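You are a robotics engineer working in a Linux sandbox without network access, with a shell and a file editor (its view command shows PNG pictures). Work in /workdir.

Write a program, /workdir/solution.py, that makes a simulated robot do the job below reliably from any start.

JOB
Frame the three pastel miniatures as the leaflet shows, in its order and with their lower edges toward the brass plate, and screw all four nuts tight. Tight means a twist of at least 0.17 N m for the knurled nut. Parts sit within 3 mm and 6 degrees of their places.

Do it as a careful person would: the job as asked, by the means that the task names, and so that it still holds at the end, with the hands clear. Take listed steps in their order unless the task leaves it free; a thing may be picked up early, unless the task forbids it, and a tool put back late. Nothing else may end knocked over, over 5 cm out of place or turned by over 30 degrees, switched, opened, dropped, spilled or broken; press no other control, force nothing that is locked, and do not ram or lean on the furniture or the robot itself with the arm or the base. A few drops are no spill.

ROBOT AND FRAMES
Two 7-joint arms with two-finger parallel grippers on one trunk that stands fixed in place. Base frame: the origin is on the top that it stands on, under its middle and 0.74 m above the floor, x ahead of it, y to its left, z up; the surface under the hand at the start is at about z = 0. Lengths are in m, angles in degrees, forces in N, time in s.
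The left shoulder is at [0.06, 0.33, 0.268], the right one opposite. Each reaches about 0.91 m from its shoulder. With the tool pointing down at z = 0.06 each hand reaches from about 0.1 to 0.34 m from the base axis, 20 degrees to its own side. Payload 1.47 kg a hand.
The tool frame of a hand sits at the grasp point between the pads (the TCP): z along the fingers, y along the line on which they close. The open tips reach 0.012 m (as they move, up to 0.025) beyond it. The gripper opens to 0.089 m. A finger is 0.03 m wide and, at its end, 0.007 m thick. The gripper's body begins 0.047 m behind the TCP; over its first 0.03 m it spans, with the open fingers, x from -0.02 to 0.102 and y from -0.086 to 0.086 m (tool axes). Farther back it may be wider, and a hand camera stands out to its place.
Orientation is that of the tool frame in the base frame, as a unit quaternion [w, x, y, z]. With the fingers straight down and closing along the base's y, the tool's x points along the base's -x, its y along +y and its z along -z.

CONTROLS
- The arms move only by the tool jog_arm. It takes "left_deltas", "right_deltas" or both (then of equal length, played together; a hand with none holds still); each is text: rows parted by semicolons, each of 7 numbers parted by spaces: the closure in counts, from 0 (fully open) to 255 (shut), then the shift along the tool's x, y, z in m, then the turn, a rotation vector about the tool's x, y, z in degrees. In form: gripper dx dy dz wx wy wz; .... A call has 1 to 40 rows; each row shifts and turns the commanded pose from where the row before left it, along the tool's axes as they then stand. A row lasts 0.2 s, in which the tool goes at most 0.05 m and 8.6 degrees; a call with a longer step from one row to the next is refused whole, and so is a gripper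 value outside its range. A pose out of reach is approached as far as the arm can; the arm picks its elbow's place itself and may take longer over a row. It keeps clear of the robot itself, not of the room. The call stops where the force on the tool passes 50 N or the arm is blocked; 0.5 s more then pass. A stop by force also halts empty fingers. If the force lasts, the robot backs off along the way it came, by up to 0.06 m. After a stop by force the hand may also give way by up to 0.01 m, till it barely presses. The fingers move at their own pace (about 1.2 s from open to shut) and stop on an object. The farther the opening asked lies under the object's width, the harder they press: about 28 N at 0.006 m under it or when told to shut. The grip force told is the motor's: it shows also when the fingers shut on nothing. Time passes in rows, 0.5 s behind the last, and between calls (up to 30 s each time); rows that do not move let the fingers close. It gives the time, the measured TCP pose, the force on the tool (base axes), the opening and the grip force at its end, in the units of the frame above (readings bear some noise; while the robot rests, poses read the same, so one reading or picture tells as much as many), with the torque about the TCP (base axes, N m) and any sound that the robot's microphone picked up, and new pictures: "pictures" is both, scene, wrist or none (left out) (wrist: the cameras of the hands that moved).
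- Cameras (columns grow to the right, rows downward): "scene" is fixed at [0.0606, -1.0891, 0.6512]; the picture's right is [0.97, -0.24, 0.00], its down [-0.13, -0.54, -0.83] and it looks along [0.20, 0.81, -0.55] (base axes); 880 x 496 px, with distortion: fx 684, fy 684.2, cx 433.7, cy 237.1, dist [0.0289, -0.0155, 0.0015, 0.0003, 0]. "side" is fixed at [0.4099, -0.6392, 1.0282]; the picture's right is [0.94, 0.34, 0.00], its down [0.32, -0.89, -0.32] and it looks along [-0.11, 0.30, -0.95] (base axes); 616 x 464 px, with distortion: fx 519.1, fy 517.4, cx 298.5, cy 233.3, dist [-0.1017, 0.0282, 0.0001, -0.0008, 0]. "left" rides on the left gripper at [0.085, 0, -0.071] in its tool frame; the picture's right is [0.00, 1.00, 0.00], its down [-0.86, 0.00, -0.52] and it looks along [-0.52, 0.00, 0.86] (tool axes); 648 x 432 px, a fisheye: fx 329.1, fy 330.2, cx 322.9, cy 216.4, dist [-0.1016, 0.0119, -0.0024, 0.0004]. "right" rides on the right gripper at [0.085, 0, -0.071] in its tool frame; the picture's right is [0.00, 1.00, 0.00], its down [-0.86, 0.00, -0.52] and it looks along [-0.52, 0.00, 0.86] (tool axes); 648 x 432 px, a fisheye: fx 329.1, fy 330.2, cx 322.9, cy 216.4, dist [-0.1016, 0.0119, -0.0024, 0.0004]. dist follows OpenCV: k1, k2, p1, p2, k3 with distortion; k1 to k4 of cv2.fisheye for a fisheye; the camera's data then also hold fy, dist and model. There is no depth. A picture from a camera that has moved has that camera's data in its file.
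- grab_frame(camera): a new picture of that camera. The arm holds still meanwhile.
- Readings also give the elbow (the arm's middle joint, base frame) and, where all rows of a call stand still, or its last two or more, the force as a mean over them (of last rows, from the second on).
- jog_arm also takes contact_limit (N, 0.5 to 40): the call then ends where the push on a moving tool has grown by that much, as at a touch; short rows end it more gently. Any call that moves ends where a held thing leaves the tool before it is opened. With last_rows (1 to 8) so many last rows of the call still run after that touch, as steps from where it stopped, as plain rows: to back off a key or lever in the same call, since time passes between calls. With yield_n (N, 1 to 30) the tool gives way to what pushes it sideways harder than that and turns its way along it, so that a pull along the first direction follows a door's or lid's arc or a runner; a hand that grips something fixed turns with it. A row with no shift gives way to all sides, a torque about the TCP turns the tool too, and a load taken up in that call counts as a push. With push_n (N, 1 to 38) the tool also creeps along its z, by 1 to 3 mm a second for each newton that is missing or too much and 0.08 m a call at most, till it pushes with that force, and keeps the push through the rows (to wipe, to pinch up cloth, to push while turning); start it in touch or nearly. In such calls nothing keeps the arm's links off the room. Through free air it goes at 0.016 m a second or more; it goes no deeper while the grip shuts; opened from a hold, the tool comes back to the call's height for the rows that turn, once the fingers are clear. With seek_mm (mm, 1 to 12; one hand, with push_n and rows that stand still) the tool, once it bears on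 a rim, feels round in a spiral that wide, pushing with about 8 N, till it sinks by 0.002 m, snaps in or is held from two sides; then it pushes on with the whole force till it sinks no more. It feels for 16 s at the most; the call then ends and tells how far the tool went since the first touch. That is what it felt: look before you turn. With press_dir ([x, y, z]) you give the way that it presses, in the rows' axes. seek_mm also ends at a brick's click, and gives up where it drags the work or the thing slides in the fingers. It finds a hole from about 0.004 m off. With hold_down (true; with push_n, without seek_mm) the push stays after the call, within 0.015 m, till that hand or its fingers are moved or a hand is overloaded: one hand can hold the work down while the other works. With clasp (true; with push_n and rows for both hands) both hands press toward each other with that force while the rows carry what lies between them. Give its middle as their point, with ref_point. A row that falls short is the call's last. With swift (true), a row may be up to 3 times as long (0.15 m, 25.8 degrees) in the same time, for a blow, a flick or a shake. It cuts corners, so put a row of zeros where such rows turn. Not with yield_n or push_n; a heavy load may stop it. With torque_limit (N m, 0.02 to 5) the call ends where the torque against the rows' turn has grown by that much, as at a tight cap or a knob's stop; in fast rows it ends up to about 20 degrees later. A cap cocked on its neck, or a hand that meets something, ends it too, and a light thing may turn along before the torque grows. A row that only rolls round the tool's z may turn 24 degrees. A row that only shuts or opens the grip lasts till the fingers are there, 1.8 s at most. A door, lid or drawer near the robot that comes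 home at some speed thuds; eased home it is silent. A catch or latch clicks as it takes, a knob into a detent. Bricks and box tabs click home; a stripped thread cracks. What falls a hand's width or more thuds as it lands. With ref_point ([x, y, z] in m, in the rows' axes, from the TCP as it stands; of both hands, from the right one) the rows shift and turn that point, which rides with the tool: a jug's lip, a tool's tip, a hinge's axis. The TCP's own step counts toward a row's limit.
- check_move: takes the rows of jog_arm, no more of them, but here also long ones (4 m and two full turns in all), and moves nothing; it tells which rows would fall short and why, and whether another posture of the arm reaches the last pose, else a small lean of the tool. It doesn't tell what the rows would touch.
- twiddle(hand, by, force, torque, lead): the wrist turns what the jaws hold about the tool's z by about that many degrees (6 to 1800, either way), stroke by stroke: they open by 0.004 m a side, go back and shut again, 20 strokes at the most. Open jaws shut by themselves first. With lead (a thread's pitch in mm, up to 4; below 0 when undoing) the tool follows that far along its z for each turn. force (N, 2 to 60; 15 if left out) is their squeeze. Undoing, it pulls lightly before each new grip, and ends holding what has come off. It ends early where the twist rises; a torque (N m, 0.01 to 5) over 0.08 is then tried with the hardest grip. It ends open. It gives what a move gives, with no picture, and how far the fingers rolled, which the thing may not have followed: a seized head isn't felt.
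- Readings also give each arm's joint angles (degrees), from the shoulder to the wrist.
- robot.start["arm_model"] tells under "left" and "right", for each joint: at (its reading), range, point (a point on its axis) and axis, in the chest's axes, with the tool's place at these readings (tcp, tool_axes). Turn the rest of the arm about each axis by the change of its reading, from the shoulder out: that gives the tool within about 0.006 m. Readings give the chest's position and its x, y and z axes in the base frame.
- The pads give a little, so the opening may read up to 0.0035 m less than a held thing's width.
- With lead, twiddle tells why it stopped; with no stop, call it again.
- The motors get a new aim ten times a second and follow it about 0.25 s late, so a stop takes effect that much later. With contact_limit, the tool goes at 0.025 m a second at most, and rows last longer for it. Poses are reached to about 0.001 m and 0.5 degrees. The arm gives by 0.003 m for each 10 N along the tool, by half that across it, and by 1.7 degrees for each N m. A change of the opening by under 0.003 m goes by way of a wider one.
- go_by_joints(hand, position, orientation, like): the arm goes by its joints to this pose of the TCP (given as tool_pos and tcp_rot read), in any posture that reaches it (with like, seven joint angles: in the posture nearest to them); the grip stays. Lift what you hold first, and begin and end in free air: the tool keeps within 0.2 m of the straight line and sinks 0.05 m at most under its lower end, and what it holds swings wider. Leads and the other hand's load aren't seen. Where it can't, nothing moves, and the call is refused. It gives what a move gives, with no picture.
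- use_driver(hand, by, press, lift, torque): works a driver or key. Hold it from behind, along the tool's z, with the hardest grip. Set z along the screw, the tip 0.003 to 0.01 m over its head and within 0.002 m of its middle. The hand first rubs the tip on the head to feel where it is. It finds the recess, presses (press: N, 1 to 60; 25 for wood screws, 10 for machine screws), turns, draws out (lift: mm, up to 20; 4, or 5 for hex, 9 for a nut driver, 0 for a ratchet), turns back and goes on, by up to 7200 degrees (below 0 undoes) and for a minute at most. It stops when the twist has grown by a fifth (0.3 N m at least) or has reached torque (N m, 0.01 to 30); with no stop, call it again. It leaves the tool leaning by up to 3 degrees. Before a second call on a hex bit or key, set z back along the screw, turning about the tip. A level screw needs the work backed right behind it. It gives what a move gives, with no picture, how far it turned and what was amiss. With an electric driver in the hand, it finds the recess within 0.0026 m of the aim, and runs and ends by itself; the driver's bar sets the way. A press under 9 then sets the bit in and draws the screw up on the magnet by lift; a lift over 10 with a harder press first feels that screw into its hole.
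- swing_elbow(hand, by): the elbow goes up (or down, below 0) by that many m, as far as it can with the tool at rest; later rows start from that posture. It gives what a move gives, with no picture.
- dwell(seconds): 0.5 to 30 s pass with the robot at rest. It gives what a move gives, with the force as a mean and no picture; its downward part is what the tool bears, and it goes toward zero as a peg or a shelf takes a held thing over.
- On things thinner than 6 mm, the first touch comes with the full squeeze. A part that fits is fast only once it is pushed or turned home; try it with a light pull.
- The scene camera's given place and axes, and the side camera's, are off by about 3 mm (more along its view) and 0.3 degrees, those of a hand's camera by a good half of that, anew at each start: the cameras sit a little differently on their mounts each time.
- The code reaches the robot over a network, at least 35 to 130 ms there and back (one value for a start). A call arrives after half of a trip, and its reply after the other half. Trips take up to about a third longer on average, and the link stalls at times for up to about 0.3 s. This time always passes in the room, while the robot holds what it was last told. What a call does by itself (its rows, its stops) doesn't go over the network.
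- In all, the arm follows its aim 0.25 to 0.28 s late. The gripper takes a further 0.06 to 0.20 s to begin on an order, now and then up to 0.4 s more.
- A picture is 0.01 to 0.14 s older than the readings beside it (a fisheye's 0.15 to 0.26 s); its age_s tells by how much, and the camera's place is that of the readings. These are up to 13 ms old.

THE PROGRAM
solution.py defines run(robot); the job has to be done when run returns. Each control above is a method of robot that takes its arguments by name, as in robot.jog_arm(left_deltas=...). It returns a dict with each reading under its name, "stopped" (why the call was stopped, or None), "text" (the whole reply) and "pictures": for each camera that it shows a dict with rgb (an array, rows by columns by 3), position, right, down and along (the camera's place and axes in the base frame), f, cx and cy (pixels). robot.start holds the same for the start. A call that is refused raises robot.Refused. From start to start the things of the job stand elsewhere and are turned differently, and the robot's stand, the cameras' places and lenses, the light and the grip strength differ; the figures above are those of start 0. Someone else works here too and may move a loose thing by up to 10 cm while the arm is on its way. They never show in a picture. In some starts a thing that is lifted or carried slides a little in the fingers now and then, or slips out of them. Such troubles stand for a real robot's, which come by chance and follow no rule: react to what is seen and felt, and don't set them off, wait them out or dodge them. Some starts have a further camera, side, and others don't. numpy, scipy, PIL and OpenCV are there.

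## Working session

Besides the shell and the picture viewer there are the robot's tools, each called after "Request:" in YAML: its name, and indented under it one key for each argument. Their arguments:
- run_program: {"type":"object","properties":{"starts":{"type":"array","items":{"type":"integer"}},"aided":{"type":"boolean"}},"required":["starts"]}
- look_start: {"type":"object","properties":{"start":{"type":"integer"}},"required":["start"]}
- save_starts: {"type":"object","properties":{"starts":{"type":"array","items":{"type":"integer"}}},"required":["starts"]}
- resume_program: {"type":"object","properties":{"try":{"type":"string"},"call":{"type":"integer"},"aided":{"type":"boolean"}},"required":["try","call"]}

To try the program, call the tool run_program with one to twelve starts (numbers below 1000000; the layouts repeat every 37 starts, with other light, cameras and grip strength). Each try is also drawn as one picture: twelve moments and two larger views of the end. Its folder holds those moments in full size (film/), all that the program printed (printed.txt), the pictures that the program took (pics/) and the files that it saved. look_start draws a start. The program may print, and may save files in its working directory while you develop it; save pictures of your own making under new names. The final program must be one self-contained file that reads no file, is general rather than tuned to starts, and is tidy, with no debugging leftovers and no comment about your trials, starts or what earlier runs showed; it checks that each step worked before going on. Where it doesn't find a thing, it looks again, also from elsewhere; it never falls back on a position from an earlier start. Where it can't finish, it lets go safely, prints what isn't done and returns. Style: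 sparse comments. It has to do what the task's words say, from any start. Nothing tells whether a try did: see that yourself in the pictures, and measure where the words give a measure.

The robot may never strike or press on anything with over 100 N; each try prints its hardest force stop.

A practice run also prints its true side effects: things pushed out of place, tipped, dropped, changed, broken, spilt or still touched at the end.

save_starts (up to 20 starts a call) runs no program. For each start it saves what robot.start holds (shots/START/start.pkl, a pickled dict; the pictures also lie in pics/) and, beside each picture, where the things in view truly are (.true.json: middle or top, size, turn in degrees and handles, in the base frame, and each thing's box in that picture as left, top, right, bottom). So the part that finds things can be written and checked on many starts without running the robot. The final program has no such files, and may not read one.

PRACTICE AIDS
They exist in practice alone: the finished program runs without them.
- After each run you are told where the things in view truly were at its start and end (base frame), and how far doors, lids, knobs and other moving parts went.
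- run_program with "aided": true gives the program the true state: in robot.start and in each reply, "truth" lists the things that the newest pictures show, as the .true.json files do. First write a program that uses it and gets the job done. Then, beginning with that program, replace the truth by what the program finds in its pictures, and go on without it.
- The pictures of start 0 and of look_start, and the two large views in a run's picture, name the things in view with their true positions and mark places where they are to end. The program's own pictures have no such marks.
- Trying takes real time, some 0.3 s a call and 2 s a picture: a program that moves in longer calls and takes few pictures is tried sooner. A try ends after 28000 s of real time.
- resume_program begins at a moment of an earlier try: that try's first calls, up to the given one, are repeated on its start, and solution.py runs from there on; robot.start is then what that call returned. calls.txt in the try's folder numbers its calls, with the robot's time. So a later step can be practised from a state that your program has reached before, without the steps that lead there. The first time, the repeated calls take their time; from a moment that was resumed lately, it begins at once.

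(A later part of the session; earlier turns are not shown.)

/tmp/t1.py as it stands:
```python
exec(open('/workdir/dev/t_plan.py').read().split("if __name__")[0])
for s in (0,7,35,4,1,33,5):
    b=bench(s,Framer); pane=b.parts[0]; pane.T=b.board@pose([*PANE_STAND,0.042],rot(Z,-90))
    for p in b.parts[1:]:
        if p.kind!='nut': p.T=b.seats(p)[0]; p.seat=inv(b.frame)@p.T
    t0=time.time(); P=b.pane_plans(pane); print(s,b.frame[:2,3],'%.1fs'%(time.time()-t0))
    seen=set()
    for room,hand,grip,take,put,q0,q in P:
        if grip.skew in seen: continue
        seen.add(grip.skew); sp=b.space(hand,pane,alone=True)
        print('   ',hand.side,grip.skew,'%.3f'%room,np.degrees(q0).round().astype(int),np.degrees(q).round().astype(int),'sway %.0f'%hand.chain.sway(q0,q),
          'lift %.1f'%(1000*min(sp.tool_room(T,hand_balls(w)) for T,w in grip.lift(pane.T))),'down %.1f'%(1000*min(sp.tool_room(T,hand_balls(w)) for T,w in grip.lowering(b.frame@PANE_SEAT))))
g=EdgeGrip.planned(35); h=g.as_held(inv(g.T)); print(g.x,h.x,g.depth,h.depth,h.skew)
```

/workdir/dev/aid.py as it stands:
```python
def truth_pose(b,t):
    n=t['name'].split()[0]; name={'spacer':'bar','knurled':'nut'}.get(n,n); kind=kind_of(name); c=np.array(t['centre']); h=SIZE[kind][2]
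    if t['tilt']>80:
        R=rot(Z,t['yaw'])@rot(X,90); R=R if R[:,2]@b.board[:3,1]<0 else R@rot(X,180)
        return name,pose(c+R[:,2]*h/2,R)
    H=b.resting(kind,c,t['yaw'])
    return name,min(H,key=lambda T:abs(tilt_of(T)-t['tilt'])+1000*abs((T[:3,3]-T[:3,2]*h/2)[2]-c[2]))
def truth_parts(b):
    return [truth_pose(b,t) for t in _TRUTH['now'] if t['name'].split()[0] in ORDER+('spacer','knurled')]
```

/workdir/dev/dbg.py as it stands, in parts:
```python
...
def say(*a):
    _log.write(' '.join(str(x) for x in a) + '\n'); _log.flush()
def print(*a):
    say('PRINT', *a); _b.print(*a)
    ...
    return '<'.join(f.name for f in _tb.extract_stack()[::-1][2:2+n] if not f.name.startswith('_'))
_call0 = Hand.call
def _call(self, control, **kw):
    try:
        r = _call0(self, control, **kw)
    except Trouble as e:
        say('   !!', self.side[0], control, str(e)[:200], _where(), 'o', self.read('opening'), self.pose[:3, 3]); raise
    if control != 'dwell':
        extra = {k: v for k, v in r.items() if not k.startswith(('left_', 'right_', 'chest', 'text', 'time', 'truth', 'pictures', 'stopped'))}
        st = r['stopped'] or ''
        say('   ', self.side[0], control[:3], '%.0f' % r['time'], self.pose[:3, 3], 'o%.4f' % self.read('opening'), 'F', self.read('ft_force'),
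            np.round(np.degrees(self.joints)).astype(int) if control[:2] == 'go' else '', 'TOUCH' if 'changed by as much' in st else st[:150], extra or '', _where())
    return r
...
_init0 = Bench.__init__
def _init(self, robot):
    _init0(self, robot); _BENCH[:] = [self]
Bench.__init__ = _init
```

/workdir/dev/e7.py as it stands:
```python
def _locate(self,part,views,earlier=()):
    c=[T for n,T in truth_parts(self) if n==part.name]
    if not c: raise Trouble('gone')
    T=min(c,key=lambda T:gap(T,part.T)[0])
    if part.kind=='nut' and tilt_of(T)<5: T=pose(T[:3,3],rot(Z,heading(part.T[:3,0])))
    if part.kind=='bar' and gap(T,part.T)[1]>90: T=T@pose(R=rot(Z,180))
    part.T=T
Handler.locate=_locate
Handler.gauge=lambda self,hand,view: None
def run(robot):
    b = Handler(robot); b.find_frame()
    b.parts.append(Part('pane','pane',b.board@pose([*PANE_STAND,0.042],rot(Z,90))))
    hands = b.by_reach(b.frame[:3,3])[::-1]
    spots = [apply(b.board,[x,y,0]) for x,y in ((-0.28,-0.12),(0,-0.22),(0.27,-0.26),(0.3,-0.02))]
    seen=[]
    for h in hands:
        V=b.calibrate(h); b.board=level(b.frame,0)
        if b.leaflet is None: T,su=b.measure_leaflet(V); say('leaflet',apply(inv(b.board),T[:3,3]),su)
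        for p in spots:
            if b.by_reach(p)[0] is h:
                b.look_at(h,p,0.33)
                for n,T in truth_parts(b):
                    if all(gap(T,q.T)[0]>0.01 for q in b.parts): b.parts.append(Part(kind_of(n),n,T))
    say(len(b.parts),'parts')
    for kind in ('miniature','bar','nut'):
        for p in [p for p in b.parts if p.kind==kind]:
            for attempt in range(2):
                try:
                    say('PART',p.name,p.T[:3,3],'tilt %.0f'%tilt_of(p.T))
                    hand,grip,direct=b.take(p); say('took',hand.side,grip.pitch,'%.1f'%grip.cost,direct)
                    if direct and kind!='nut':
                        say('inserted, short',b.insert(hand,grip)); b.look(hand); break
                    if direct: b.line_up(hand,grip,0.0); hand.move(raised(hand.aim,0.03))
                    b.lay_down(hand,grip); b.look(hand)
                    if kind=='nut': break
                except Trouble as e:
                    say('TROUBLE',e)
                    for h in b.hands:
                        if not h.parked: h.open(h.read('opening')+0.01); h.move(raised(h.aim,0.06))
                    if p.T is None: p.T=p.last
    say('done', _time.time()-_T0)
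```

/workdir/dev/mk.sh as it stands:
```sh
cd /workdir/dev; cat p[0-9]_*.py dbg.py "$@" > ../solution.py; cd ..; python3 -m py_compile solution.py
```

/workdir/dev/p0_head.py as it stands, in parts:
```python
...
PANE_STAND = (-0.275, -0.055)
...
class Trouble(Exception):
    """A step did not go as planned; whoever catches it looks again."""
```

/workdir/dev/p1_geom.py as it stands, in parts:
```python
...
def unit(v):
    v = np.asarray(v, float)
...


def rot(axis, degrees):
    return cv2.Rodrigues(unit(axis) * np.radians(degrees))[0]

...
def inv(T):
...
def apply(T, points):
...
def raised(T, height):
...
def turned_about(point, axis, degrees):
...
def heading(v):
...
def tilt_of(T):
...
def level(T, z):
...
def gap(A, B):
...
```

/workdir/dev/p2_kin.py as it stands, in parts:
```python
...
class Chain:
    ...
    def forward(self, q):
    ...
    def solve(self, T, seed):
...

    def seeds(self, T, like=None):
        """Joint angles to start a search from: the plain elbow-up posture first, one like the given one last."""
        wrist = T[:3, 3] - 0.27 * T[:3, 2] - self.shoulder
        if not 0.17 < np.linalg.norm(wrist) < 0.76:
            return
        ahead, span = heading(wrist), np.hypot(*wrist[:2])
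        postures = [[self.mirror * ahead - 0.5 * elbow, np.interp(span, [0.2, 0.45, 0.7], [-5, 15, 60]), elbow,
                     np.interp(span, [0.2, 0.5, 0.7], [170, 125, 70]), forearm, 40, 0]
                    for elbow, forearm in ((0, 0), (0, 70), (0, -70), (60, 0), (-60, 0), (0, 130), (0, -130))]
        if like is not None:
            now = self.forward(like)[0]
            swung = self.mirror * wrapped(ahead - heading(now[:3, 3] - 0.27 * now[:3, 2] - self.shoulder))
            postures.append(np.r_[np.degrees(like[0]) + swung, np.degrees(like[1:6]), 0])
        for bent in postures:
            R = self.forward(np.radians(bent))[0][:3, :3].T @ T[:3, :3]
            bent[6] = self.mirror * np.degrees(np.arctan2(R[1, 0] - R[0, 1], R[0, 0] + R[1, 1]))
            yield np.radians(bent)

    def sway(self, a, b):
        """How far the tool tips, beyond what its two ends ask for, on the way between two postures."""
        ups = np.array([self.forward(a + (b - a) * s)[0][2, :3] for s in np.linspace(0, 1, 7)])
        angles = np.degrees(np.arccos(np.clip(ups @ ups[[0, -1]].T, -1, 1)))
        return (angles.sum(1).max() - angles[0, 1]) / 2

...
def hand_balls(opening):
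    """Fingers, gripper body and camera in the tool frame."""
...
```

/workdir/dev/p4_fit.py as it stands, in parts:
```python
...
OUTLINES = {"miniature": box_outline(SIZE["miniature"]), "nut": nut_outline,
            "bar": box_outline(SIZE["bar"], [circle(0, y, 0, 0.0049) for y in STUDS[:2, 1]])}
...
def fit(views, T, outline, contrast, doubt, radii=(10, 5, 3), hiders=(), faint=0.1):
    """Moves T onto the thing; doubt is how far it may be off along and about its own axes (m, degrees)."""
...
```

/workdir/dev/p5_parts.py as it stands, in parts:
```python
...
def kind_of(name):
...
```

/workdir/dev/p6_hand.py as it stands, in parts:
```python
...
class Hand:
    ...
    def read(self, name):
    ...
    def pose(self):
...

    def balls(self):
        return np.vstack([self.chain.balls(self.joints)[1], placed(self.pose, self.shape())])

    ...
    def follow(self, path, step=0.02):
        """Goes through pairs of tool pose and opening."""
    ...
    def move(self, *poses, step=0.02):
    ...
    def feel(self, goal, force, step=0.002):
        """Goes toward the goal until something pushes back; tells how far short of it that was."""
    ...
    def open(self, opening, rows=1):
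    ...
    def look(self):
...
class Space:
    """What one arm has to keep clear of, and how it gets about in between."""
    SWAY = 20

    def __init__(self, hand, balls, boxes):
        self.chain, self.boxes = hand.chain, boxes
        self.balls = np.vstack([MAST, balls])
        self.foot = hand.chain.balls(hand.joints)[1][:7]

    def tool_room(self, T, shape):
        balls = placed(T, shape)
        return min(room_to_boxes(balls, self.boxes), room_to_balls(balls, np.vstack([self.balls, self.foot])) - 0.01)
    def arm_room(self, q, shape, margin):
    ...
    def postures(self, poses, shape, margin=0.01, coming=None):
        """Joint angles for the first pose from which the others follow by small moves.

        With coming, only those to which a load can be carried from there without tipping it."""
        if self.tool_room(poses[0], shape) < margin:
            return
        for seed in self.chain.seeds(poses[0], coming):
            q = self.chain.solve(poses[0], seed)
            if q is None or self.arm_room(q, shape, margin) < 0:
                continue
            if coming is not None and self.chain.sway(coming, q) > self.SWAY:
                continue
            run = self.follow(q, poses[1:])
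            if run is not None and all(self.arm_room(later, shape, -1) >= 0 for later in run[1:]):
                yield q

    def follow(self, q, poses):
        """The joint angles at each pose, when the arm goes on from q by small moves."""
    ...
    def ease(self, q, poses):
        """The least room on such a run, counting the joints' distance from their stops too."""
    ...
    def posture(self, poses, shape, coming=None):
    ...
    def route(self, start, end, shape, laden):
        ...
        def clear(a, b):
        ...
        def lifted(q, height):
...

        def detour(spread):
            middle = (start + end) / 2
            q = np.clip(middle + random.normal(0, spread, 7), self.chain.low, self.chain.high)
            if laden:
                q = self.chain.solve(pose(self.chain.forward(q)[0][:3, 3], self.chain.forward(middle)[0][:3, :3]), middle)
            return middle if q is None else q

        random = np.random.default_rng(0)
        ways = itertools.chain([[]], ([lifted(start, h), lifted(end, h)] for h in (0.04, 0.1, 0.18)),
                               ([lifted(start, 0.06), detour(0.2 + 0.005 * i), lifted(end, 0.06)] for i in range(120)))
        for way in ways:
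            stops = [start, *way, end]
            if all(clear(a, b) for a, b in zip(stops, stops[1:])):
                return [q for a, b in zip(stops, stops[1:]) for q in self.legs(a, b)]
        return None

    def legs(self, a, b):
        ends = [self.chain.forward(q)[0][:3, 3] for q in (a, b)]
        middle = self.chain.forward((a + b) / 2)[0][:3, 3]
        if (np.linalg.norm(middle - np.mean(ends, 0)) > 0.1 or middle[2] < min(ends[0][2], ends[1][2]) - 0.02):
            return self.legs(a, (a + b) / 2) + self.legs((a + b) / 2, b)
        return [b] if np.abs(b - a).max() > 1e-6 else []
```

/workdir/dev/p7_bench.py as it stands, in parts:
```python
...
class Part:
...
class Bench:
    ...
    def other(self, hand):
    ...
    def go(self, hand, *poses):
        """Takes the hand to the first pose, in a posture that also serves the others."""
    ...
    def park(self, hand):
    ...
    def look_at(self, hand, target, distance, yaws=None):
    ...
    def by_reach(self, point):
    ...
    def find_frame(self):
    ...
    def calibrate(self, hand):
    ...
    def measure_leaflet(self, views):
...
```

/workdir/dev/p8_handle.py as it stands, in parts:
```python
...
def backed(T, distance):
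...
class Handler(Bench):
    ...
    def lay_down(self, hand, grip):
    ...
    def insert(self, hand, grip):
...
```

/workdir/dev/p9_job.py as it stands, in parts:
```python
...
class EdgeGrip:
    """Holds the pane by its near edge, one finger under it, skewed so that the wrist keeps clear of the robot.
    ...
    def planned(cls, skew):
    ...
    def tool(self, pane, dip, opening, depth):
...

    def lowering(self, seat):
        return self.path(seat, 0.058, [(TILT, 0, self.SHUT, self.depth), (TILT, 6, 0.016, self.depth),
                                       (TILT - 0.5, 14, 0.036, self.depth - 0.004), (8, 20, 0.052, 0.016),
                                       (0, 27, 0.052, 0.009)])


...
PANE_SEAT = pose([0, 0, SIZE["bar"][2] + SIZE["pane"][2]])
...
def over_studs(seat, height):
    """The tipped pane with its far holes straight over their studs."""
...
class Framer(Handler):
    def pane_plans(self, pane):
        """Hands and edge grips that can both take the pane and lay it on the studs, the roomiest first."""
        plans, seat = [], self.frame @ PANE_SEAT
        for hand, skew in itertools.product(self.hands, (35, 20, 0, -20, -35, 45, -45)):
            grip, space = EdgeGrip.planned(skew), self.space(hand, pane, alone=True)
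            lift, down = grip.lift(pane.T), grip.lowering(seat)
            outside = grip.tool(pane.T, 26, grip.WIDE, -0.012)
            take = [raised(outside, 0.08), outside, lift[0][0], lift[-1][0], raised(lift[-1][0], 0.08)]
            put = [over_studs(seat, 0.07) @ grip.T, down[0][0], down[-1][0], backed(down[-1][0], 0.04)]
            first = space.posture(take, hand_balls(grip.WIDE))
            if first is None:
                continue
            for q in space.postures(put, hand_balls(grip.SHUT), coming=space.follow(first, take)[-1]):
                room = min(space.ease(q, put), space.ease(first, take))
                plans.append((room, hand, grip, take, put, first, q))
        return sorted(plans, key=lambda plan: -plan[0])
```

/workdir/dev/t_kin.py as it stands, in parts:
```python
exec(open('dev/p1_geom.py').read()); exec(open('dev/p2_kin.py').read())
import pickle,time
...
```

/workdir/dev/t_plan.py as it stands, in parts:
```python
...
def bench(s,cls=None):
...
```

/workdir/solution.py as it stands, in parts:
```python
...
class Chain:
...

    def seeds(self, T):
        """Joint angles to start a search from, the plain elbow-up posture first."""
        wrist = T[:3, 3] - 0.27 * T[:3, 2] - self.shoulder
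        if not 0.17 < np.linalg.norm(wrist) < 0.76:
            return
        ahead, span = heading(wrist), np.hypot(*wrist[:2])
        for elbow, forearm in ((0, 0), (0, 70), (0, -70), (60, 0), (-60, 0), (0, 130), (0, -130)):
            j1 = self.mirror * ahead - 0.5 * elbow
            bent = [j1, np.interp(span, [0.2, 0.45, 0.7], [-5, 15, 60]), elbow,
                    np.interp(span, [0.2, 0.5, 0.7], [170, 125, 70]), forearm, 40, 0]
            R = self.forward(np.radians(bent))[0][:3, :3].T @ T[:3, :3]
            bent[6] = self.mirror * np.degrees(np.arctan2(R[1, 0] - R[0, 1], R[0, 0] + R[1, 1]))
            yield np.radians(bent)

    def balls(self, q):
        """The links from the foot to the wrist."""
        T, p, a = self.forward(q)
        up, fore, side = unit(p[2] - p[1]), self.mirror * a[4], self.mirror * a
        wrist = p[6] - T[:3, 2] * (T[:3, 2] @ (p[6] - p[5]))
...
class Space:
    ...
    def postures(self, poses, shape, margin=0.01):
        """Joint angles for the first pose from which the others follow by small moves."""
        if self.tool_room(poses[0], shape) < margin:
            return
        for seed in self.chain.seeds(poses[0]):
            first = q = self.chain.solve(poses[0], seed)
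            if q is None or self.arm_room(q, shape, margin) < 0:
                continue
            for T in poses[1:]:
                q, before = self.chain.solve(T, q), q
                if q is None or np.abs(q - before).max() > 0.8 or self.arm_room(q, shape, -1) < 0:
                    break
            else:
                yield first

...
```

```bash
cd /workdir && python3 - <<'E'
def cut(f,a,b,new):
    s=open(f).read(); i=s.index(a); j=s.index(b,i) if b else len(s); open(f,'w').write(s[:i]+new+s[j:])
cut('dev/p2_kin.py','    def seeds(self, T','    def sway(self','''    def seeds(self, T):
        """Joint angles to start a search from: the elbow up first, then swung aside, then with the wrist flipped."""
        wrist = T[:3, 3] - 0.27 * T[:3, 2] - self.shoulder
        if not 0.17 < np.linalg.norm(wrist) < 0.76:
            return
        ahead, span = heading(wrist), np.hypot(*wrist[:2])
        for flipped, elbow in itertools.product((False, True), (0, 40, -40, 80, -80)):
            q = np.radians([self.mirror * ahead - 0.5 * elbow, np.interp(span, [0.2, 0.45, 0.7], [-5, 15, 60]), elbow,
                            np.interp(span, [0.2, 0.5, 0.7], [165, 125, 70]), 0, 0, 0])
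            straight, _, axes = self.forward(q)
            bend = np.cross(axes[5], straight[:3, 2]) * (-1 if flipped else 1)
            q[4] = np.arctan2(np.cross(axes[4], bend) @ T[:3, 2], bend @ T[:3, 2])
            q[5] = np.arccos(np.clip(straight[:3, 2] @ T[:3, 2], -1, 1)) * (-1 if flipped else 1)
            R = self.forward(q)[0][:3, :3].T @ T[:3, :3]
            q[6] = self.mirror * np.arctan2(R[1, 0] - R[0, 1], R[0, 0] + R[1, 1])
            yield q

''')
s=open('dev/p6_hand.py').read().replace('self.chain.seeds(poses[0], coming)','self.chain.seeds(poses[0])'); open('dev/p6_hand.py','w').write(s)
E
python3 /tmp/t1.py; cat > /tmp/t2.py <<'E'
exec(open('/workdir/dev/t_plan.py').read().split("if __name__")[0])
for s in (0,5):
    b=bench(s,Framer); pane=b.parts[0]; pane.T=b.board@pose([*PANE_STAND,0.042],rot(Z,-90)); hand=b.left; seat=b.frame@PANE_SEAT
    for skew in (20,35,45):
            grip, space = EdgeGrip.planned(skew), b.space(hand, pane, alone=True)
            lift, down = grip.lift(pane.T), grip.lowering(seat)
            outside = grip.tool(pane.T, 26, grip.WIDE, -0.012)
            take = [raised(outside, 0.08), outside, lift[0][0], lift[-1][0], raised(lift[-1][0], 0.08)]
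            put = [over_studs(seat, 0.07) @ grip.T, down[0][0], down[-1][0], backed(down[-1][0], 0.04)]
            for nm,seq in (('take',take),('put',put)):
              print(s,skew,nm)
              for seed in list(hand.chain.seeds(seq[0]))[:5]:
                q=hand.chain.solve(seq[0],seed)
                if q is None: continue
                run=space.follow(q,seq)
                print('     ',np.degrees(q).round().astype(int),run and np.array([space.arm_room(x,hand_balls(0.03),-1) for x in run[1:]]))
E
python3 /tmp/t2.py
```

```text
0 [ 0.428 -0.25 ] 0.9s
7 [ 0.428 -0.2  ] 1.0s
    left 20 0.029 [ -6   6   2 138  56  82 123] [  31   40   50  123 -129   84   54] sway 13 lift 11.0 down 3.9
    left 0 0.028 [ -8  -7   4 154  72  71 125] [  39   53   54  107 -116  105   46] sway 10 lift 13.5 down 3.9
35 [ 0.428 -0.3  ] 0.9s
4 [ 0.328 -0.25 ] 1.1s
    left 35 0.012 [  6   0   2 145  53  83 121] [  39   39   49  126 -135   82   58] sway 12 lift 5.6 down 3.9
1 [0.428 0.15 ] 1.6s
    left -45 0.021 [-69   0   2 145  58  80 -57] [  20   31   52  136  -74  112 -113] sway 3 lift 1.0 down 3.5
    left -35 0.019 [-66   6   2 137  52  85 -58] [  17   23   54  145  -79  103 -113] sway 4 lift 5.6 down 3.9
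    left -20 0.013 [-60  14   1 126  44  91 -60] [  44    5   26  158  -87   82 -112] sway 12 lift 11.0 down 3.9
33 [0.428 0.25 ] 1.3s
    left -35 0.024 [-71  21   1 117  47  91 -56] [  65    2   -4  163  -80   82 -112] sway 13 lift 5.6 down 3.9
    left -45 0.021 [-74  15   1 126  53  85 -55] [  64    9   -3  155  -71   86 -115] sway 11 lift 1.0 down 3.5
5 [ 0.55  -0.228] 1.1s
-0.01831161883142184 -0.018311618831421843 0.03150311307314565 0.031503113073145655 34.99999999999999
0 20 take
      [  2   6   2 138  62  78 125] [0.137 0.09  0.073 0.05  0.13 ]
      [-29   7  34 138  60  75 127] [0.117 0.09  0.073 0.05  0.118]
      [ 33   7 -30 138  64  81 124] [0.152 0.09  0.073 0.05  0.13 ]
      [-62  15  69 139  53  67 131] [0.095 0.09  0.073 0.05  0.1  ]
      [ 67  15 -66 137  69  89 121] [0.159 0.09  0.073 0.05  0.13 ]
0 20 put
      [  79   35   -2  110 -111   61   61] [0.067 0.021 0.063 0.068]
      [  53   38   27  111 -120   74   56] [0.071 0.021 0.063 0.068]
      [ 104   40  -32  109 -102   47   65] [0.061 0.021 0.063 0.068]
      [  34   48   50  113 -131   86   48] [0.071 0.021 0.063 0.068]
      [120  51 -54 108 -91  32  67] [ 0.018 -0.01   0.031  0.041]
0 35 take
      [  4  16   1 125  51  87 124] [0.121 0.09  0.071 0.045 0.125]
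      [-26  18  33 126  45  80 129] [0.121 0.09  0.071 0.045 0.125]
      [ 35  18 -31 124  57  94 120] [0.121 0.09  0.071 0.045 0.125]
      [-52  29  62 127  34  72 138] [0.121 0.09  0.071 0.045 0.125]
      [ 61  31 -63 122  66 107 114] [0.121 0.09  0.071 0.045 0.125]
0 35 put
      [  74   30   -2  117 -134   55   75] [0.083 0.013 0.061 0.078]
      [  48   33   26  119 -139   64   66] [0.083 0.013 0.061 0.077]
      [ 101   35  -32  115 -130   44   85] [0.083 0.013 0.061 0.077]
      [  27   42   49  121 -146   73   56] [0.083 0.013 0.061 0.077]
      [ 120   48  -54  113 -128   31   97] [0.029 0.001 0.025 0.033]
0 45 take
      [  6  22   1 115  45  93 123] [0.094 0.09  0.069 0.04  0.12 ]
      [-24  25  34 116  36  85 130] [0.094 0.09  0.069 0.04  0.12 ]
      [ 36  26 -33 114  53 102 116] [0.091 0.09  0.069 0.04  0.119]
      [-46  38  61 118  22  77 142] [0.094 0.09  0.069 0.04  0.121]
      [ 60  41 -64 112  64 118 108] [0.088 0.09  0.069 0.04  0.113]
0 45 put
      [  70   29   -2  121 -152   53   85] [0.08  0.01  0.061 0.076]
      [  42   32   27  122 -155   59   74] [0.08  0.01  0.061 0.076]
      [  98   33  -31  119 -149   46   98] [0.08  0.01  0.061 0.076]
      [  21   41   49  123 -160   65   61] [0.08  0.01  0.061 0.076]
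5 20 take
5 20 put
5 35 take
      [ 38 -22   9 167 126  40 124] [0.045 0.056 0.051 0.045 0.052]
      [ 12 -28  37 168 126  50 132] [0.009 0.024 0.051 0.015 0.011]
      [ 65 -22 -19 165 128  32 115] [0.06  0.056 0.051 0.045 0.062]
      [ -1 -35  51 170 128  57 138] None
      [ 84 -26 -38 164 131  26 107] [0.049 0.056 0.051 0.045 0.064]
5 35 put
      [ 71  63  -1  62 -87  76  41] [0.062 0.011 0.059 0.037]
      [  53   68   35   63 -115   92   38] [0.063 0.011 0.059 0.037]
      [ 89  69 -36  63 -57  60  36] [0.047 0.011 0.059 0.037]
      [  41   81   64   65 -143  105   30] [0.066 0.011 0.059 0.037]
      [102  83 -67  66 -19  48  22] [-0.025 -0.025  0.004 -0.009]
5 45 take
      [ 29 -18   8 164 107  50 127] [0.056 0.066 0.062 0.027 0.065]
      [  1 -23  37 165 109  60 130] [ 0.023  0.036  0.036 -0.013  0.029]
      [ 59 -19 -21 164 106  42 124] [0.061 0.067 0.062 0.04  0.066]
      [-17 -31  54 166 112  71 134] [ 0.004  0.017 -0.005 -0.046  0.016]
      [ 82 -24 -43 163 105  33 121] [0.054 0.065 0.062 0.04  0.065]
5 45 put
      [ 69  55  -1  76 -98  68  50] [0.077 0.013 0.061 0.049]
      [  48   60   32   78 -120   84   46] [0.08  0.013 0.061 0.049]
      [ 90  61 -35  77 -74  50  49] [0.059 0.013 0.061 0.049]
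      [  35   73   58   80 -141   97   37] [0.058 0.013 0.054 0.049]
      [106  78 -66  80 -35  32  35] [-0.028 -0.035  0.013  0.005]
```

```bash
cd /workdir && python3 - <<'E'
def sub(f,a,b):
    s=open(f).read(); assert a in s,(f,a); open(f,'w').write(s.replace(a,b,1))
def cut(f,a,b,new):
    s=open(f).read(); i=s.index(a); j=s.index(b,i) if b else len(s); open(f,'w').write(s[:i]+new+s[j:])
cut('dev/p2_kin.py','    def sway(self','    def balls(self','''    def steady(self, a, b, splits=3):
        """Postures after a, up to b, between which a load tips hardly more than the two ends ask for."""
        poses = [self.forward(a + (b - a) * s)[0] for s in np.linspace(0, 1, 5)]
        ups = np.array([T[2, :3] for T in poses])
        angles = np.degrees(np.arccos(np.clip(ups @ ups[[0, -1]].T, -1, 1)))
        if angles.sum(1).max() - angles[0, 1] < 20:
            return [b]
        up = poses[2][:3, :3] @ unit(ups[0] + ups[-1])
        righted = turned_about(poses[2][:3, 3], np.cross(up, Z), np.degrees(np.arccos(min(up[2], 1)))) @ poses[2]
        q = self.solve(righted, (a + b) / 2) if splits and up[2] > 0.7 else None
        halves = [q is not None and self.steady(*ends, splits - 1) for ends in ((a, q), (q, b))]
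        return halves[0] + halves[1] if all(halves) else None

''')
f='dev/p6_hand.py'
sub(f,'    SWAY = 20\n','')
sub(f,'self.chain.sway(coming, q) > self.SWAY','not self.chain.steady(coming, q)')
cut(f,'        def detour(spread)','    def legs(self','''        def detour(spread):
            q = np.clip((start + end) / 2 + random.normal(0, spread, 7), self.chain.low, self.chain.high)
            if laden:
                near = (start, end)[random.integers(2)]
                q = self.chain.solve(pose(self.chain.forward(q)[0][:3, 3], self.chain.forward(near)[0][:3, :3]), near)
            return start if q is None else q

        random = np.random.default_rng(0)
        ways = itertools.chain([[]], ([lifted(start, h), lifted(end, h)] for h in (0.04, 0.1, 0.18)),
                               ([lifted(start, 0.06), detour(0.2 + 0.005 * i), lifted(end, 0.06)] for i in range(120)))
        for way in ways:
            stops = [start, *way, end]
            if laden:
                runs = [self.chain.steady(a, b) for a, b in zip(stops, stops[1:])]
                stops = sum(runs, [start]) if all(runs) else None
            if stops and all(clear(a, b) for a, b in zip(stops, stops[1:])):
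                return [q for a, b in zip(stops, stops[1:]) for q in self.legs(a, b)]
        return None

''')
E
sed -i "s/'sway %.0f'%hand.chain.sway(q0,q)/len(hand.chain.steady(q0,q))/" /tmp/t1.py; python3 /tmp/t1.py; python3 dev/t_plan.py 2>&1 | tr '\n' ';'
```

```text
0 [ 0.428 -0.25 ] 1.5s
    left 20 0.029 [  2   6   2 138  62  78 125] [ 104   40  -32  109 -102   47   65] 3 lift 11.0 down 3.9
0 1.4s [40, -120] sun:r1.7 nut:rS1.7;1 0.6s [120, -120] ;2 1.0s [40, -120] sun:r1.7;3 1.4s [120, -120] bir:l0.5x;4 1.7s [40, -120] moo:r1.4 [rest nut 31/34 0.7] nut:rS1.5;5 0.9s [-70, -120] bir:r1.3 bar:r1.7;6 0.8s [120, -120] [rest nut 33/36 0.9] nut:lS0.5;7 0.6s [120, -120] ;8 1.7s [40, -120] bir:rS3.3;9 2.6s [40, -120] bar:lS2.8;10 2.0s [120, -120] [rest nut 35/40 0.1] nut:rS3.7;11 2.8s [120, -120] bir:l1.4x moo:l2.2x nut:lS6.3;12 2.4s [-70, -120] bar:r1.7 [rest nut 37/42 0.3] nut:rS3.7;13 1.2s [40, -120] bir:r1.4 moo:r0.5x;14 3.6s [120, -120] sun:r1.3 bir:r1.4 moo:r2.7 nut:rS1.7;15 1.5s [40, -120] [rest nut 37/42 0.3] nut:lS2.5;16 1.5s [40, -120] nut:rS1.7;17 2.9s [120, -120] nut:lS0.5 nut:rS1.8;18 1.2s [40, -120] nut:rS0.5;19 0.8s [120, -120] nut:lS1.7;20 1.1s [40, -120] sun:r1.8 moo:r0.5x [rest nut 31/34 0.7] nut:rS0.5;21 1.4s [40, -120] sun:r2.5;22 1.2s [40, -120] moo:r1.4;23 0.5s [-70, -120] nut:rS0.5;24 0.5s [120, -120] moo:l1.3;25 1.1s [40, -120] sun:r1.7 bir:r0.5x;26 6.0s [-70, -120] sun:r1.3x bar:r1.4 nut:rS1.7;27 2.4s [-70, -120] nut:rS0.5 nut:rS4.8;28 6.1s [-70, -120] bar:r1.4 bar:r1.4 nut:rS1.7;29 1.8s [40, -120] moo:rS3.2;30 2.4s [40, -120] bir:r1.3 nut:rS1.7;31 5.5s [-70, -120] bar:r1.4 nut:rS1.7;32 0.5s [120, -120] sun:l1.7;33 0.5s [120, -40] moo:l0.5x;34 1.1s [120, -120] moo:r1.7;35 0.5s [30, -120] ;36 2.1s [40, -120] sun:r1.8 nut:rS1.7;Traceback (most recent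 call last):
  File "/tmp/t1.py", line 11, in <module>
    print('   ',hand.side,grip.skew,'%.3f'%room,np.degrees(q0).round().astype(int),np.degrees(q).round().astype(int),len(hand.chain.steady(q0,q)),
                                                                                                                     ~~~^^^^^^^^^^^^^^^^^^^^^^^^^
TypeError: object of type 'NoneType' has no len()
```

```bash
cd /workdir && python3 - <<'E'
def sub(f,a,b):
    s=open(f).read(); assert a in s,(f,a); open(f,'w').write(s.replace(a,b,1))
def cut(f,a,b,new):
    s=open(f).read(); i=s.index(a); j=s.index(b,i) if b else len(s); open(f,'w').write(s[:i]+new+s[j:])
cut('dev/p9_job.py','    def pane_plans',None,'''    def pane_plan(self, pane):
        """The hand and edge grip with the most room to take the pane and lay it on the studs."""
        best, seat = (0.0, None, None), self.frame @ PANE_SEAT
        for hand, skew in itertools.product(self.hands, (20, -20, 35, -35, 0)):
            grip, space = EdgeGrip.planned(skew), self.space(hand, pane, alone=True)
            take, put = grip.taking(pane.T), grip.putting(seat)
            first = space.posture(take, hand_balls(grip.WIDE))
            q = None if first is None else space.posture(put, hand_balls(grip.SHUT), space.follow(first, take)[-1])
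            if q is not None:
                best = max(best, (min(space.ease(first, take), space.ease(q, put), 0.025), hand, grip),
                           key=lambda plan: plan[0])
        if best[1] is None:
            raise Trouble("no hand can take the pane to the frame")
        return best[1:]

    def take_pane(self, pane):
        hand, grip = self.pane_plan(pane)
        self.park(self.other(hand))
        hand.open(grip.WIDE)
        _, outside, under, *_ = poses = grip.taking(pane.T)
        self.go(hand, *poses)
        hand.move(raised(outside, -0.003))
        if hand.feel(raised(under, -0.003), 4) > 0.002:
            raise Trouble("the finger met something on its way under the pane")
        hand.follow(grip.lift(pane.T))
        hand.open(0, rows=3)
        if not hand.holds:
            raise Trouble("the fingers did not close on the pane")
        hand.load, hand.hold, pane.T = pane, inv(grip.T), None
        hand.move(poses[-1], step=0.012)
        return hand, grip
''')
sub('dev/p9_job.py','''    def lowering(self, seat):''','''    def taking(self, pane):
        outside, lift = self.tool(pane, 26, self.WIDE, -0.012), self.lift(pane)
        return [raised(outside, 0.08), outside, lift[0][0], lift[-1][0], raised(lift[-1][0], 0.08)]

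    def putting(self, seat):
        down = self.lowering(seat)
        return [over_studs(seat, 0.06) @ self.T, down[0][0], down[-1][0], backed(down[-1][0], 0.04)]

    def lowering(self, seat):''')
s=open('dev/dbg.py').read()
s=s.replace('''_call0 = Hand.call
''','''_N = [0]
class _Counted:
    def __init__(s, robot): s.r, s.Refused, s.start = robot, robot.Refused, dict(robot.start)
    def __getattr__(s, n):
        def f(**kw):
            r = getattr(s.r, n)(**kw); _N[0] += 1; return r
        return f
def checkpoint(tag, **extra):
    b = _BENCH[0]
    st = dict(bench={k: v for k, v in vars(b).items() if k not in ('robot', 'left', 'right', 'hands')}, n=_N[0], extra=extra, arm_model=b.robot.start['arm_model'],
              hands=[{k: v for k, v in vars(h).items() if k not in ('robot', 'readings', 'chain', 'load', 'waits')} for h in b.hands],
              loads=[b.parts.index(h.load) if h.load else None for h in b.hands])
    st['bench']['parts'] = [vars(p) for p in b.parts]
    _pk.dump(st, open('state_%d.pkl' % _N[0], 'wb')); say('CHECKPOINT', _N[0], tag)
def restore(robot, cls, path):
    st = _pk.load(open('/workdir/runs/' + path, 'rb')); robot.start = dict(robot.start); robot.start['arm_model'] = st['arm_model']
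    b = cls(robot); _N[0] = st['n']; vars(b).update(st['bench']); b.parts = []
    for d in st['bench']['parts']:
        b.parts.append(Part(d['kind'], d['name'])); vars(b.parts[-1]).update(d)
    for h, d, l in zip(b.hands, st['hands'], st['loads']):
        vars(h).update(d); h.load = None if l is None else b.parts[l]
    return b, st['extra']
_call0 = Hand.call
''').replace("_init0(self, robot); _BENCH","_init0(self, _Counted(robot)); _BENCH").replace("'%.0f' % r['time']","'#%d %.0fs' % (_N[0], r['time'])").replace("'pictures', 'stopped'))}","'pictures', 'stopped', 'left joints', 'right joints'))}")
open('dev/dbg.py','w').write(s)
open('dev/e8.py','w').write('''
def _locate(self,part,views,earlier=()):
    T,su=fit(list(views)+list(earlier),part.T,OUTLINES[part.kind],other_colour,[0.004,0.004,0.001,2,2,4] if tilt_of(part.T)>3 else [0.004,0.004,0,0,0,4],(10,5,3))
    say('   locate',part.name,'%.2f'%su,gap(T,part.T))
    if su<0.6:
        c=[T for n,T in truth_parts(self) if n==part.name]
        if not c: raise Trouble('gone')
        T=min(c,key=lambda T:gap(T,part.T)[0])
    part.T=T
Handler.locate=_locate
def run(robot):
    b = Framer(robot); b.find_frame()
    pane=Part('pane','pane',b.board@pose([*PANE_STAND,0.042],rot(Z,-90))); b.parts.append(pane)
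    hands = b.by_reach(b.frame[:3,3])[::-1]
    spots = [apply(b.board,[x,y,0]) for x in (-0.3,0,0.3) for y in (-0.05,-0.26)]
    for h in hands:
        V=b.calibrate(h); b.board=level(b.frame,0); pane.T=b.board@pose([*PANE_STAND,0.042],rot(Z,-90))
        if b.leaflet is None: T,su=b.measure_leaflet(V)
        for p in spots:
            if b.by_reach(p)[0] is h:
                b.look_at(h,p,0.3)
                for n,T in truth_parts(b):
                    if all(gap(T,q.T)[0]>0.01 for q in b.parts): b.parts.append(Part(kind_of(n),n,T))
    say(len(b.parts),'parts'); checkpoint('surveyed')
    for kind in ('miniature','bar'):
        for p in [p for p in b.parts if p.kind==kind]:
            for attempt in range(3):
                try:
                    say('PART',p.name,p.T[:3,3],'tilt %.0f'%tilt_of(p.T))
                    hand,grip,direct=b.take(p); say('took',hand.side,grip.pitch,'%.1f'%grip.cost,direct)
                    if direct:
                        say('inserted, short',b.insert(hand,grip)); b.look(hand); break
                    b.lay_down(hand,grip); b.look(hand)
                except Trouble as e:
                    say('TROUBLE',e)
                    for h in b.hands:
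                        if not h.parked: h.open(h.read('opening')+0.01); h.move(raised(h.aim,0.06))
                    if p.T is None: p.T=p.last
    checkpoint('bars done')
    b.park(b.right)
    for y,d in ((0.07,0.2),(-0.07,0.2),(0,0.27)):
        b.look_at(b.left,apply(b.board,[PANE_STAND[0],PANE_STAND[1]+y,0.04]),d)
    hand,grip=b.take_pane(pane); say('pane',hand.side,grip.skew); checkpoint('pane held',skew=grip.skew)
    put=grip.putting(b.frame@PANE_SEAT)
    b.go(hand,*put); b.look(hand); checkpoint('pane over',skew=grip.skew)
    o=b.other(hand)
    for height in (0.06,0.025):
        hand.move(over_studs(b.frame@PANE_SEAT,height)@grip.T)
        for x,y,d in ((0.1,0.02,0.2),(0,0.02,0.27),(-0.1,0.03,0.2)):
            say(b.look_at(o,apply(b.frame,[x,y,height+0.025]),d) is not None,[t for t in _TRUTH['now'] if 'pane' in t['name']],(hand.pose@hand.hold)[:3,3])
    checkpoint('pane seen',skew=grip.skew)
''')
E
sh dev/mk.sh aid.py e8.py
```

```text
(no output)
```

Request:
run_program:
  starts: [0,1,5,4]
  aided: true

```text
start 0: the program ran to its end; ended at 340 s after 255 calls; force stops 0; side effects: frame pane is still touched; picture: runs/010_start0/film.png
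truly, at the start (base frame, m): sunset miniature middle [0.184, -0.234, 0.011], turned -121.0 degrees; birch miniature middle [0.252, -0.145, 0.016], turned -100.0 degrees; moonlight miniature middle [0.288, -0.25, 0.016], turned -90.0 degrees; spacer bar middle [0.444, -0.559, 0.017], turned -103.0 degrees; spacer bar middle [0.265, -0.446, 0.017], turned 31.0 degrees; acrylic pane middle [0.373, 0.025, 0.04], turned 0.0 degrees; knurled nut middle [0.441, -0.408, 0.018], turned -7.0 degrees; knurled nut middle [0.208, -0.348, 0.008], turned 40.0 degrees; knurled nut middle [0.192, -0.539, 0.008], turned -121.0 degrees; knurled nut middle [0.296, -0.593, 0.018], turned -168.0 degrees; frame back middle [0.428, -0.25, 0.03], turned -90.0 degrees; leaflet middle [0.643, -0.252, 0.133], turned -92.0 degrees; framing work board middle [0.373, -0.25, 0.019], turned -90.0 degrees
truly, at the end (base frame, m): sunset miniature middle [0.184, -0.234, 0.011], turned -121.0 degrees; birch miniature middle [0.433, -0.25, 0.028], turned -90.0 degrees; moonlight miniature middle [0.432, -0.322, 0.028], turned -90.0 degrees; spacer bar middle [0.429, -0.131, 0.032], turned -90.0 degrees; spacer bar middle [0.429, -0.369, 0.032], turned -90.0 degrees; acrylic pane middle [0.43, -0.228, 0.077], turned 113.0 degrees; knurled nut middle [0.441, -0.408, 0.018], turned -7.0 degrees; knurled nut middle [0.208, -0.348, 0.008], turned 40.0 degrees; knurled nut middle [0.192, -0.539, 0.008], turned -121.0 degrees; knurled nut middle [0.296, -0.593, 0.018], turned -168.0 degrees; framing work board middle [0.373, -0.25, 0.019], turned -90.0 degrees; frame back middle [0.429, -0.25, 0.03], turned -90.0 degrees; leaflet middle [0.643, -0.252, 0.133], turned -92.0 degrees

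start 1: the program ran to its end; ended at 327 s after 243 calls; force stops 0; side effects: frame pane is still touched; picture: runs/010_start1/film.png
truly, at the start (base frame, m): sunset miniature middle [0.173, -0.099, 0.006], turned -179.0 degrees; birch miniature middle [0.315, 0.2, 0.016], turned 178.0 degrees; moonlight miniature middle [0.187, 0.13, 0.011], turned -76.0 degrees; spacer bar middle [0.397, -0.07, 0.017], turned -39.0 degrees; spacer bar middle [0.524, -0.149, 0.016], turned -103.0 degrees; acrylic pane middle [0.373, 0.425, 0.04], turned 0.0 degrees; knurled nut middle [0.189, 0.001, 0.008], turned -73.0 degrees; knurled nut middle [0.408, -0.196, 0.018], turned -78.0 degrees; knurled nut middle [0.355, -0.211, 0.018], turned -29.0 degrees; knurled nut middle [0.297, -0.071, 0.018], turned 36.0 degrees; frame back middle [0.428, 0.15, 0.03], turned -90.0 degrees; framing work board middle [0.373, 0.15, 0.019], turned -90.0 degrees; leaflet middle [0.652, 0.167, 0.133], turned -90.0 degrees
truly, at the end (base frame, m): sunset miniature middle [0.433, 0.222, 0.028], turned -90.0 degrees; birch miniature middle [0.432, 0.15, 0.028], turned -90.0 degrees; moonlight miniature middle [0.433, 0.079, 0.028], turned -90.0 degrees; spacer bar middle [0.427, 0.269, 0.032], turned -90.0 degrees; spacer bar middle [0.524, -0.149, 0.016], turned -103.0 degrees; acrylic pane middle [0.436, 0.148, 0.076], turned 91.0 degrees; knurled nut middle [0.189, 0.001, 0.008], turned -73.0 degrees; knurled nut middle [0.408, -0.196, 0.018], turned -78.0 degrees; knurled nut middle [0.355, -0.211, 0.018], turned -29.0 degrees; knurled nut middle [0.297, -0.071, 0.018], turned 36.0 degrees; framing work board middle [0.373, 0.15, 0.019], turned -90.0 degrees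; frame back middle [0.428, 0.15, 0.03], turned -90.0 degrees; leaflet middle [0.652, 0.167, 0.133], turned -90.0 degrees

start 5: the program crashed; ended at 274 s after 218 calls; force stops 0; side effects: none; picture: runs/010_start5/film.png
truly, at the start (base frame, m): sunset miniature middle [0.311, -0.324, 0.011], turned -17.0 degrees; birch miniature middle [0.342, -0.183, 0.016], turned 126.0 degrees; moonlight miniature middle [0.456, -0.36, 0.016], turned 7.0 degrees; spacer bar middle [0.805, -0.407, 0.017], turned -42.0 degrees; spacer bar middle [0.735, -0.401, 0.017], turned -64.0 degrees; acrylic pane middle [0.317, -0.072, 0.04], turned 45.0 degrees; knurled nut middle [0.694, -0.572, 0.018], turned 12.0 degrees; knurled nut middle [0.643, -0.375, 0.018], turned 57.0 degrees; knurled nut middle [0.546, -0.544, 0.008], turned -130.0 degrees; knurled nut middle [0.617, -0.578, 0.018], turned -67.0 degrees; frame back middle [0.55, -0.228, 0.03], turned -45.0 degrees; framing work board middle [0.511, -0.267, 0.019], turned -45.0 degrees; leaflet middle [0.712, -0.088, 0.133], turned -47.0 degrees
truly, at the end (base frame, m): sunset miniature middle [0.495, -0.167, 0.029], turned -45.0 degrees; birch miniature middle [0.553, -0.225, 0.028], turned -45.0 degrees; moonlight miniature middle [0.604, -0.276, 0.028], turned -45.0 degrees; spacer bar middle [0.466, -0.143, 0.032], turned -44.0 degrees; spacer bar middle [0.735, -0.401, 0.017], turned -64.0 degrees; acrylic pane middle [0.317, -0.072, 0.04], turned 45.0 degrees; knurled nut middle [0.694, -0.572, 0.018], turned 12.0 degrees; knurled nut middle [0.643, -0.375, 0.018], turned 57.0 degrees; knurled nut middle [0.546, -0.544, 0.008], turned -130.0 degrees; knurled nut middle [0.617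, -0.578, 0.018], turned -67.0 degrees; leaflet middle [0.712, -0.088, 0.133], turned -47.0 degrees; frame back middle [0.55, -0.228, 0.03], turned -45.0 degrees; framing work board middle [0.511, -0.267, 0.019], turned -45.0 degrees
Traceback (most recent call last):
  File "solution.py", line 1512, in run
    hand,grip,direct=b.take(p); say('took',hand.side,grip.pitch,'%.1f'%grip.cost,direct)
                     ~~~~~~^^^
  File "solution.py", line 1183, in take
    pick, direct = self.reach_for(part)
                   ~~~~~~~~~~~~~~^^^^^^
  File "solution.py", line 1171, in reach_for
    raise Trouble(f"no hand can get at the {part.name}")
<run_path>.Trouble: no hand can get at the bar

During handling of the above exception, another exception occurred:

Traceback (most recent call last):
  File "solution.py", line 1519, in run
    if not h.parked: h.open(h.read('opening')+0.01); h.move(raised(h.aim,0.06))
                                                     ~~~~~~^^^^^^^^^^^^^^^^^^^^
  File "solution.py", line 718, in move
    self.follow([(T, self.asked) for T in poses], step)
    ~~~~~~~~~~~^^^^^^^^^^^^^^^^^^^^^^^^^^^^^^^^^^^^^^^^
  File "solution.py", line 715, in follow
    self.arrive(start, reply)
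    ~~~~~~~~~~~^^^^^^^^^^^^^^
  File "solution.py", line 693, in arrive
    raise Trouble(reply["stopped"] or f"the {self.side} hand fell short")
<run_path>.Trouble: the right hand fell short

start 4: the program crashed; ended at 401 s after 287 calls; force stops 0; side effects: frame pane is still touched; picture: runs/010_start4/film.png
truly, at the start (base frame, m): sunset miniature middle [0.209, -0.291, 0.016], turned -43.0 degrees; birch miniature middle [0.047, -0.488, 0.006], turned 29.0 degrees; moonlight miniature middle [0.201, -0.195, 0.016], turned 108.0 degrees; spacer bar middle [0.067, -0.177, 0.007], turned 155.0 degrees; spacer bar middle [0.242, -0.625, 0.017], turned 53.0 degrees; acrylic pane middle [0.273, 0.025, 0.04], turned 0.0 degrees; knurled nut middle [0.434, -0.515, 0.012], turned -68.0 degrees; knurled nut middle [0.345, -0.454, 0.018], turned 7.0 degrees; knurled nut middle [0.278, -0.536, 0.018], turned 2.0 degrees; knurled nut middle [0.391, -0.572, 0.018], turned -1.0 degrees; leaflet middle [0.551, -0.27, 0.133], turned -89.0 degrees; frame back middle [0.328, -0.25, 0.03], turned -90.0 degrees; framing work board middle [0.273, -0.25, 0.019], turned -90.0 degrees
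truly, at the end (base frame, m): sunset miniature middle [0.209, -0.291, 0.016], turned -43.0 degrees; birch miniature middle [0.333, -0.25, 0.028], turned -90.0 degrees; moonlight miniature middle [0.222, -0.219, 0.022], turned -152.0 degrees; spacer bar middle [0.242, -0.12, 0.019], turned -81.0 degrees; spacer bar middle [0.329, -0.132, 0.032], turned -90.0 degrees; acrylic pane middle [0.273, 0.016, 0.13], turned -2.0 degrees; knurled nut middle [0.434, -0.515, 0.012], turned -67.0 degrees; knurled nut middle [0.345, -0.454, 0.018], turned 7.0 degrees; knurled nut middle [0.278, -0.536, 0.018], turned 2.0 degrees; knurled nut middle [0.391, -0.572, 0.018], turned -1.0 degrees; framing work board middle [0.273, -0.25, 0.019], turned -90.0 degrees; frame back middle [0.328, -0.25, 0.03], turned -90.0 degrees; leaflet middle [0.551, -0.27, 0.133], turned -89.0 degrees
Traceback (most recent call last):
  File "solution.py", line 1527, in run
    b.go(hand,*put); b.look(hand); checkpoint('pane over',skew=grip.skew)
    ~~~~^^^^^^^^^^^
  File "solution.py", line 939, in go
    raise trouble
<run_path>.Trouble: the left hand has no way there
```

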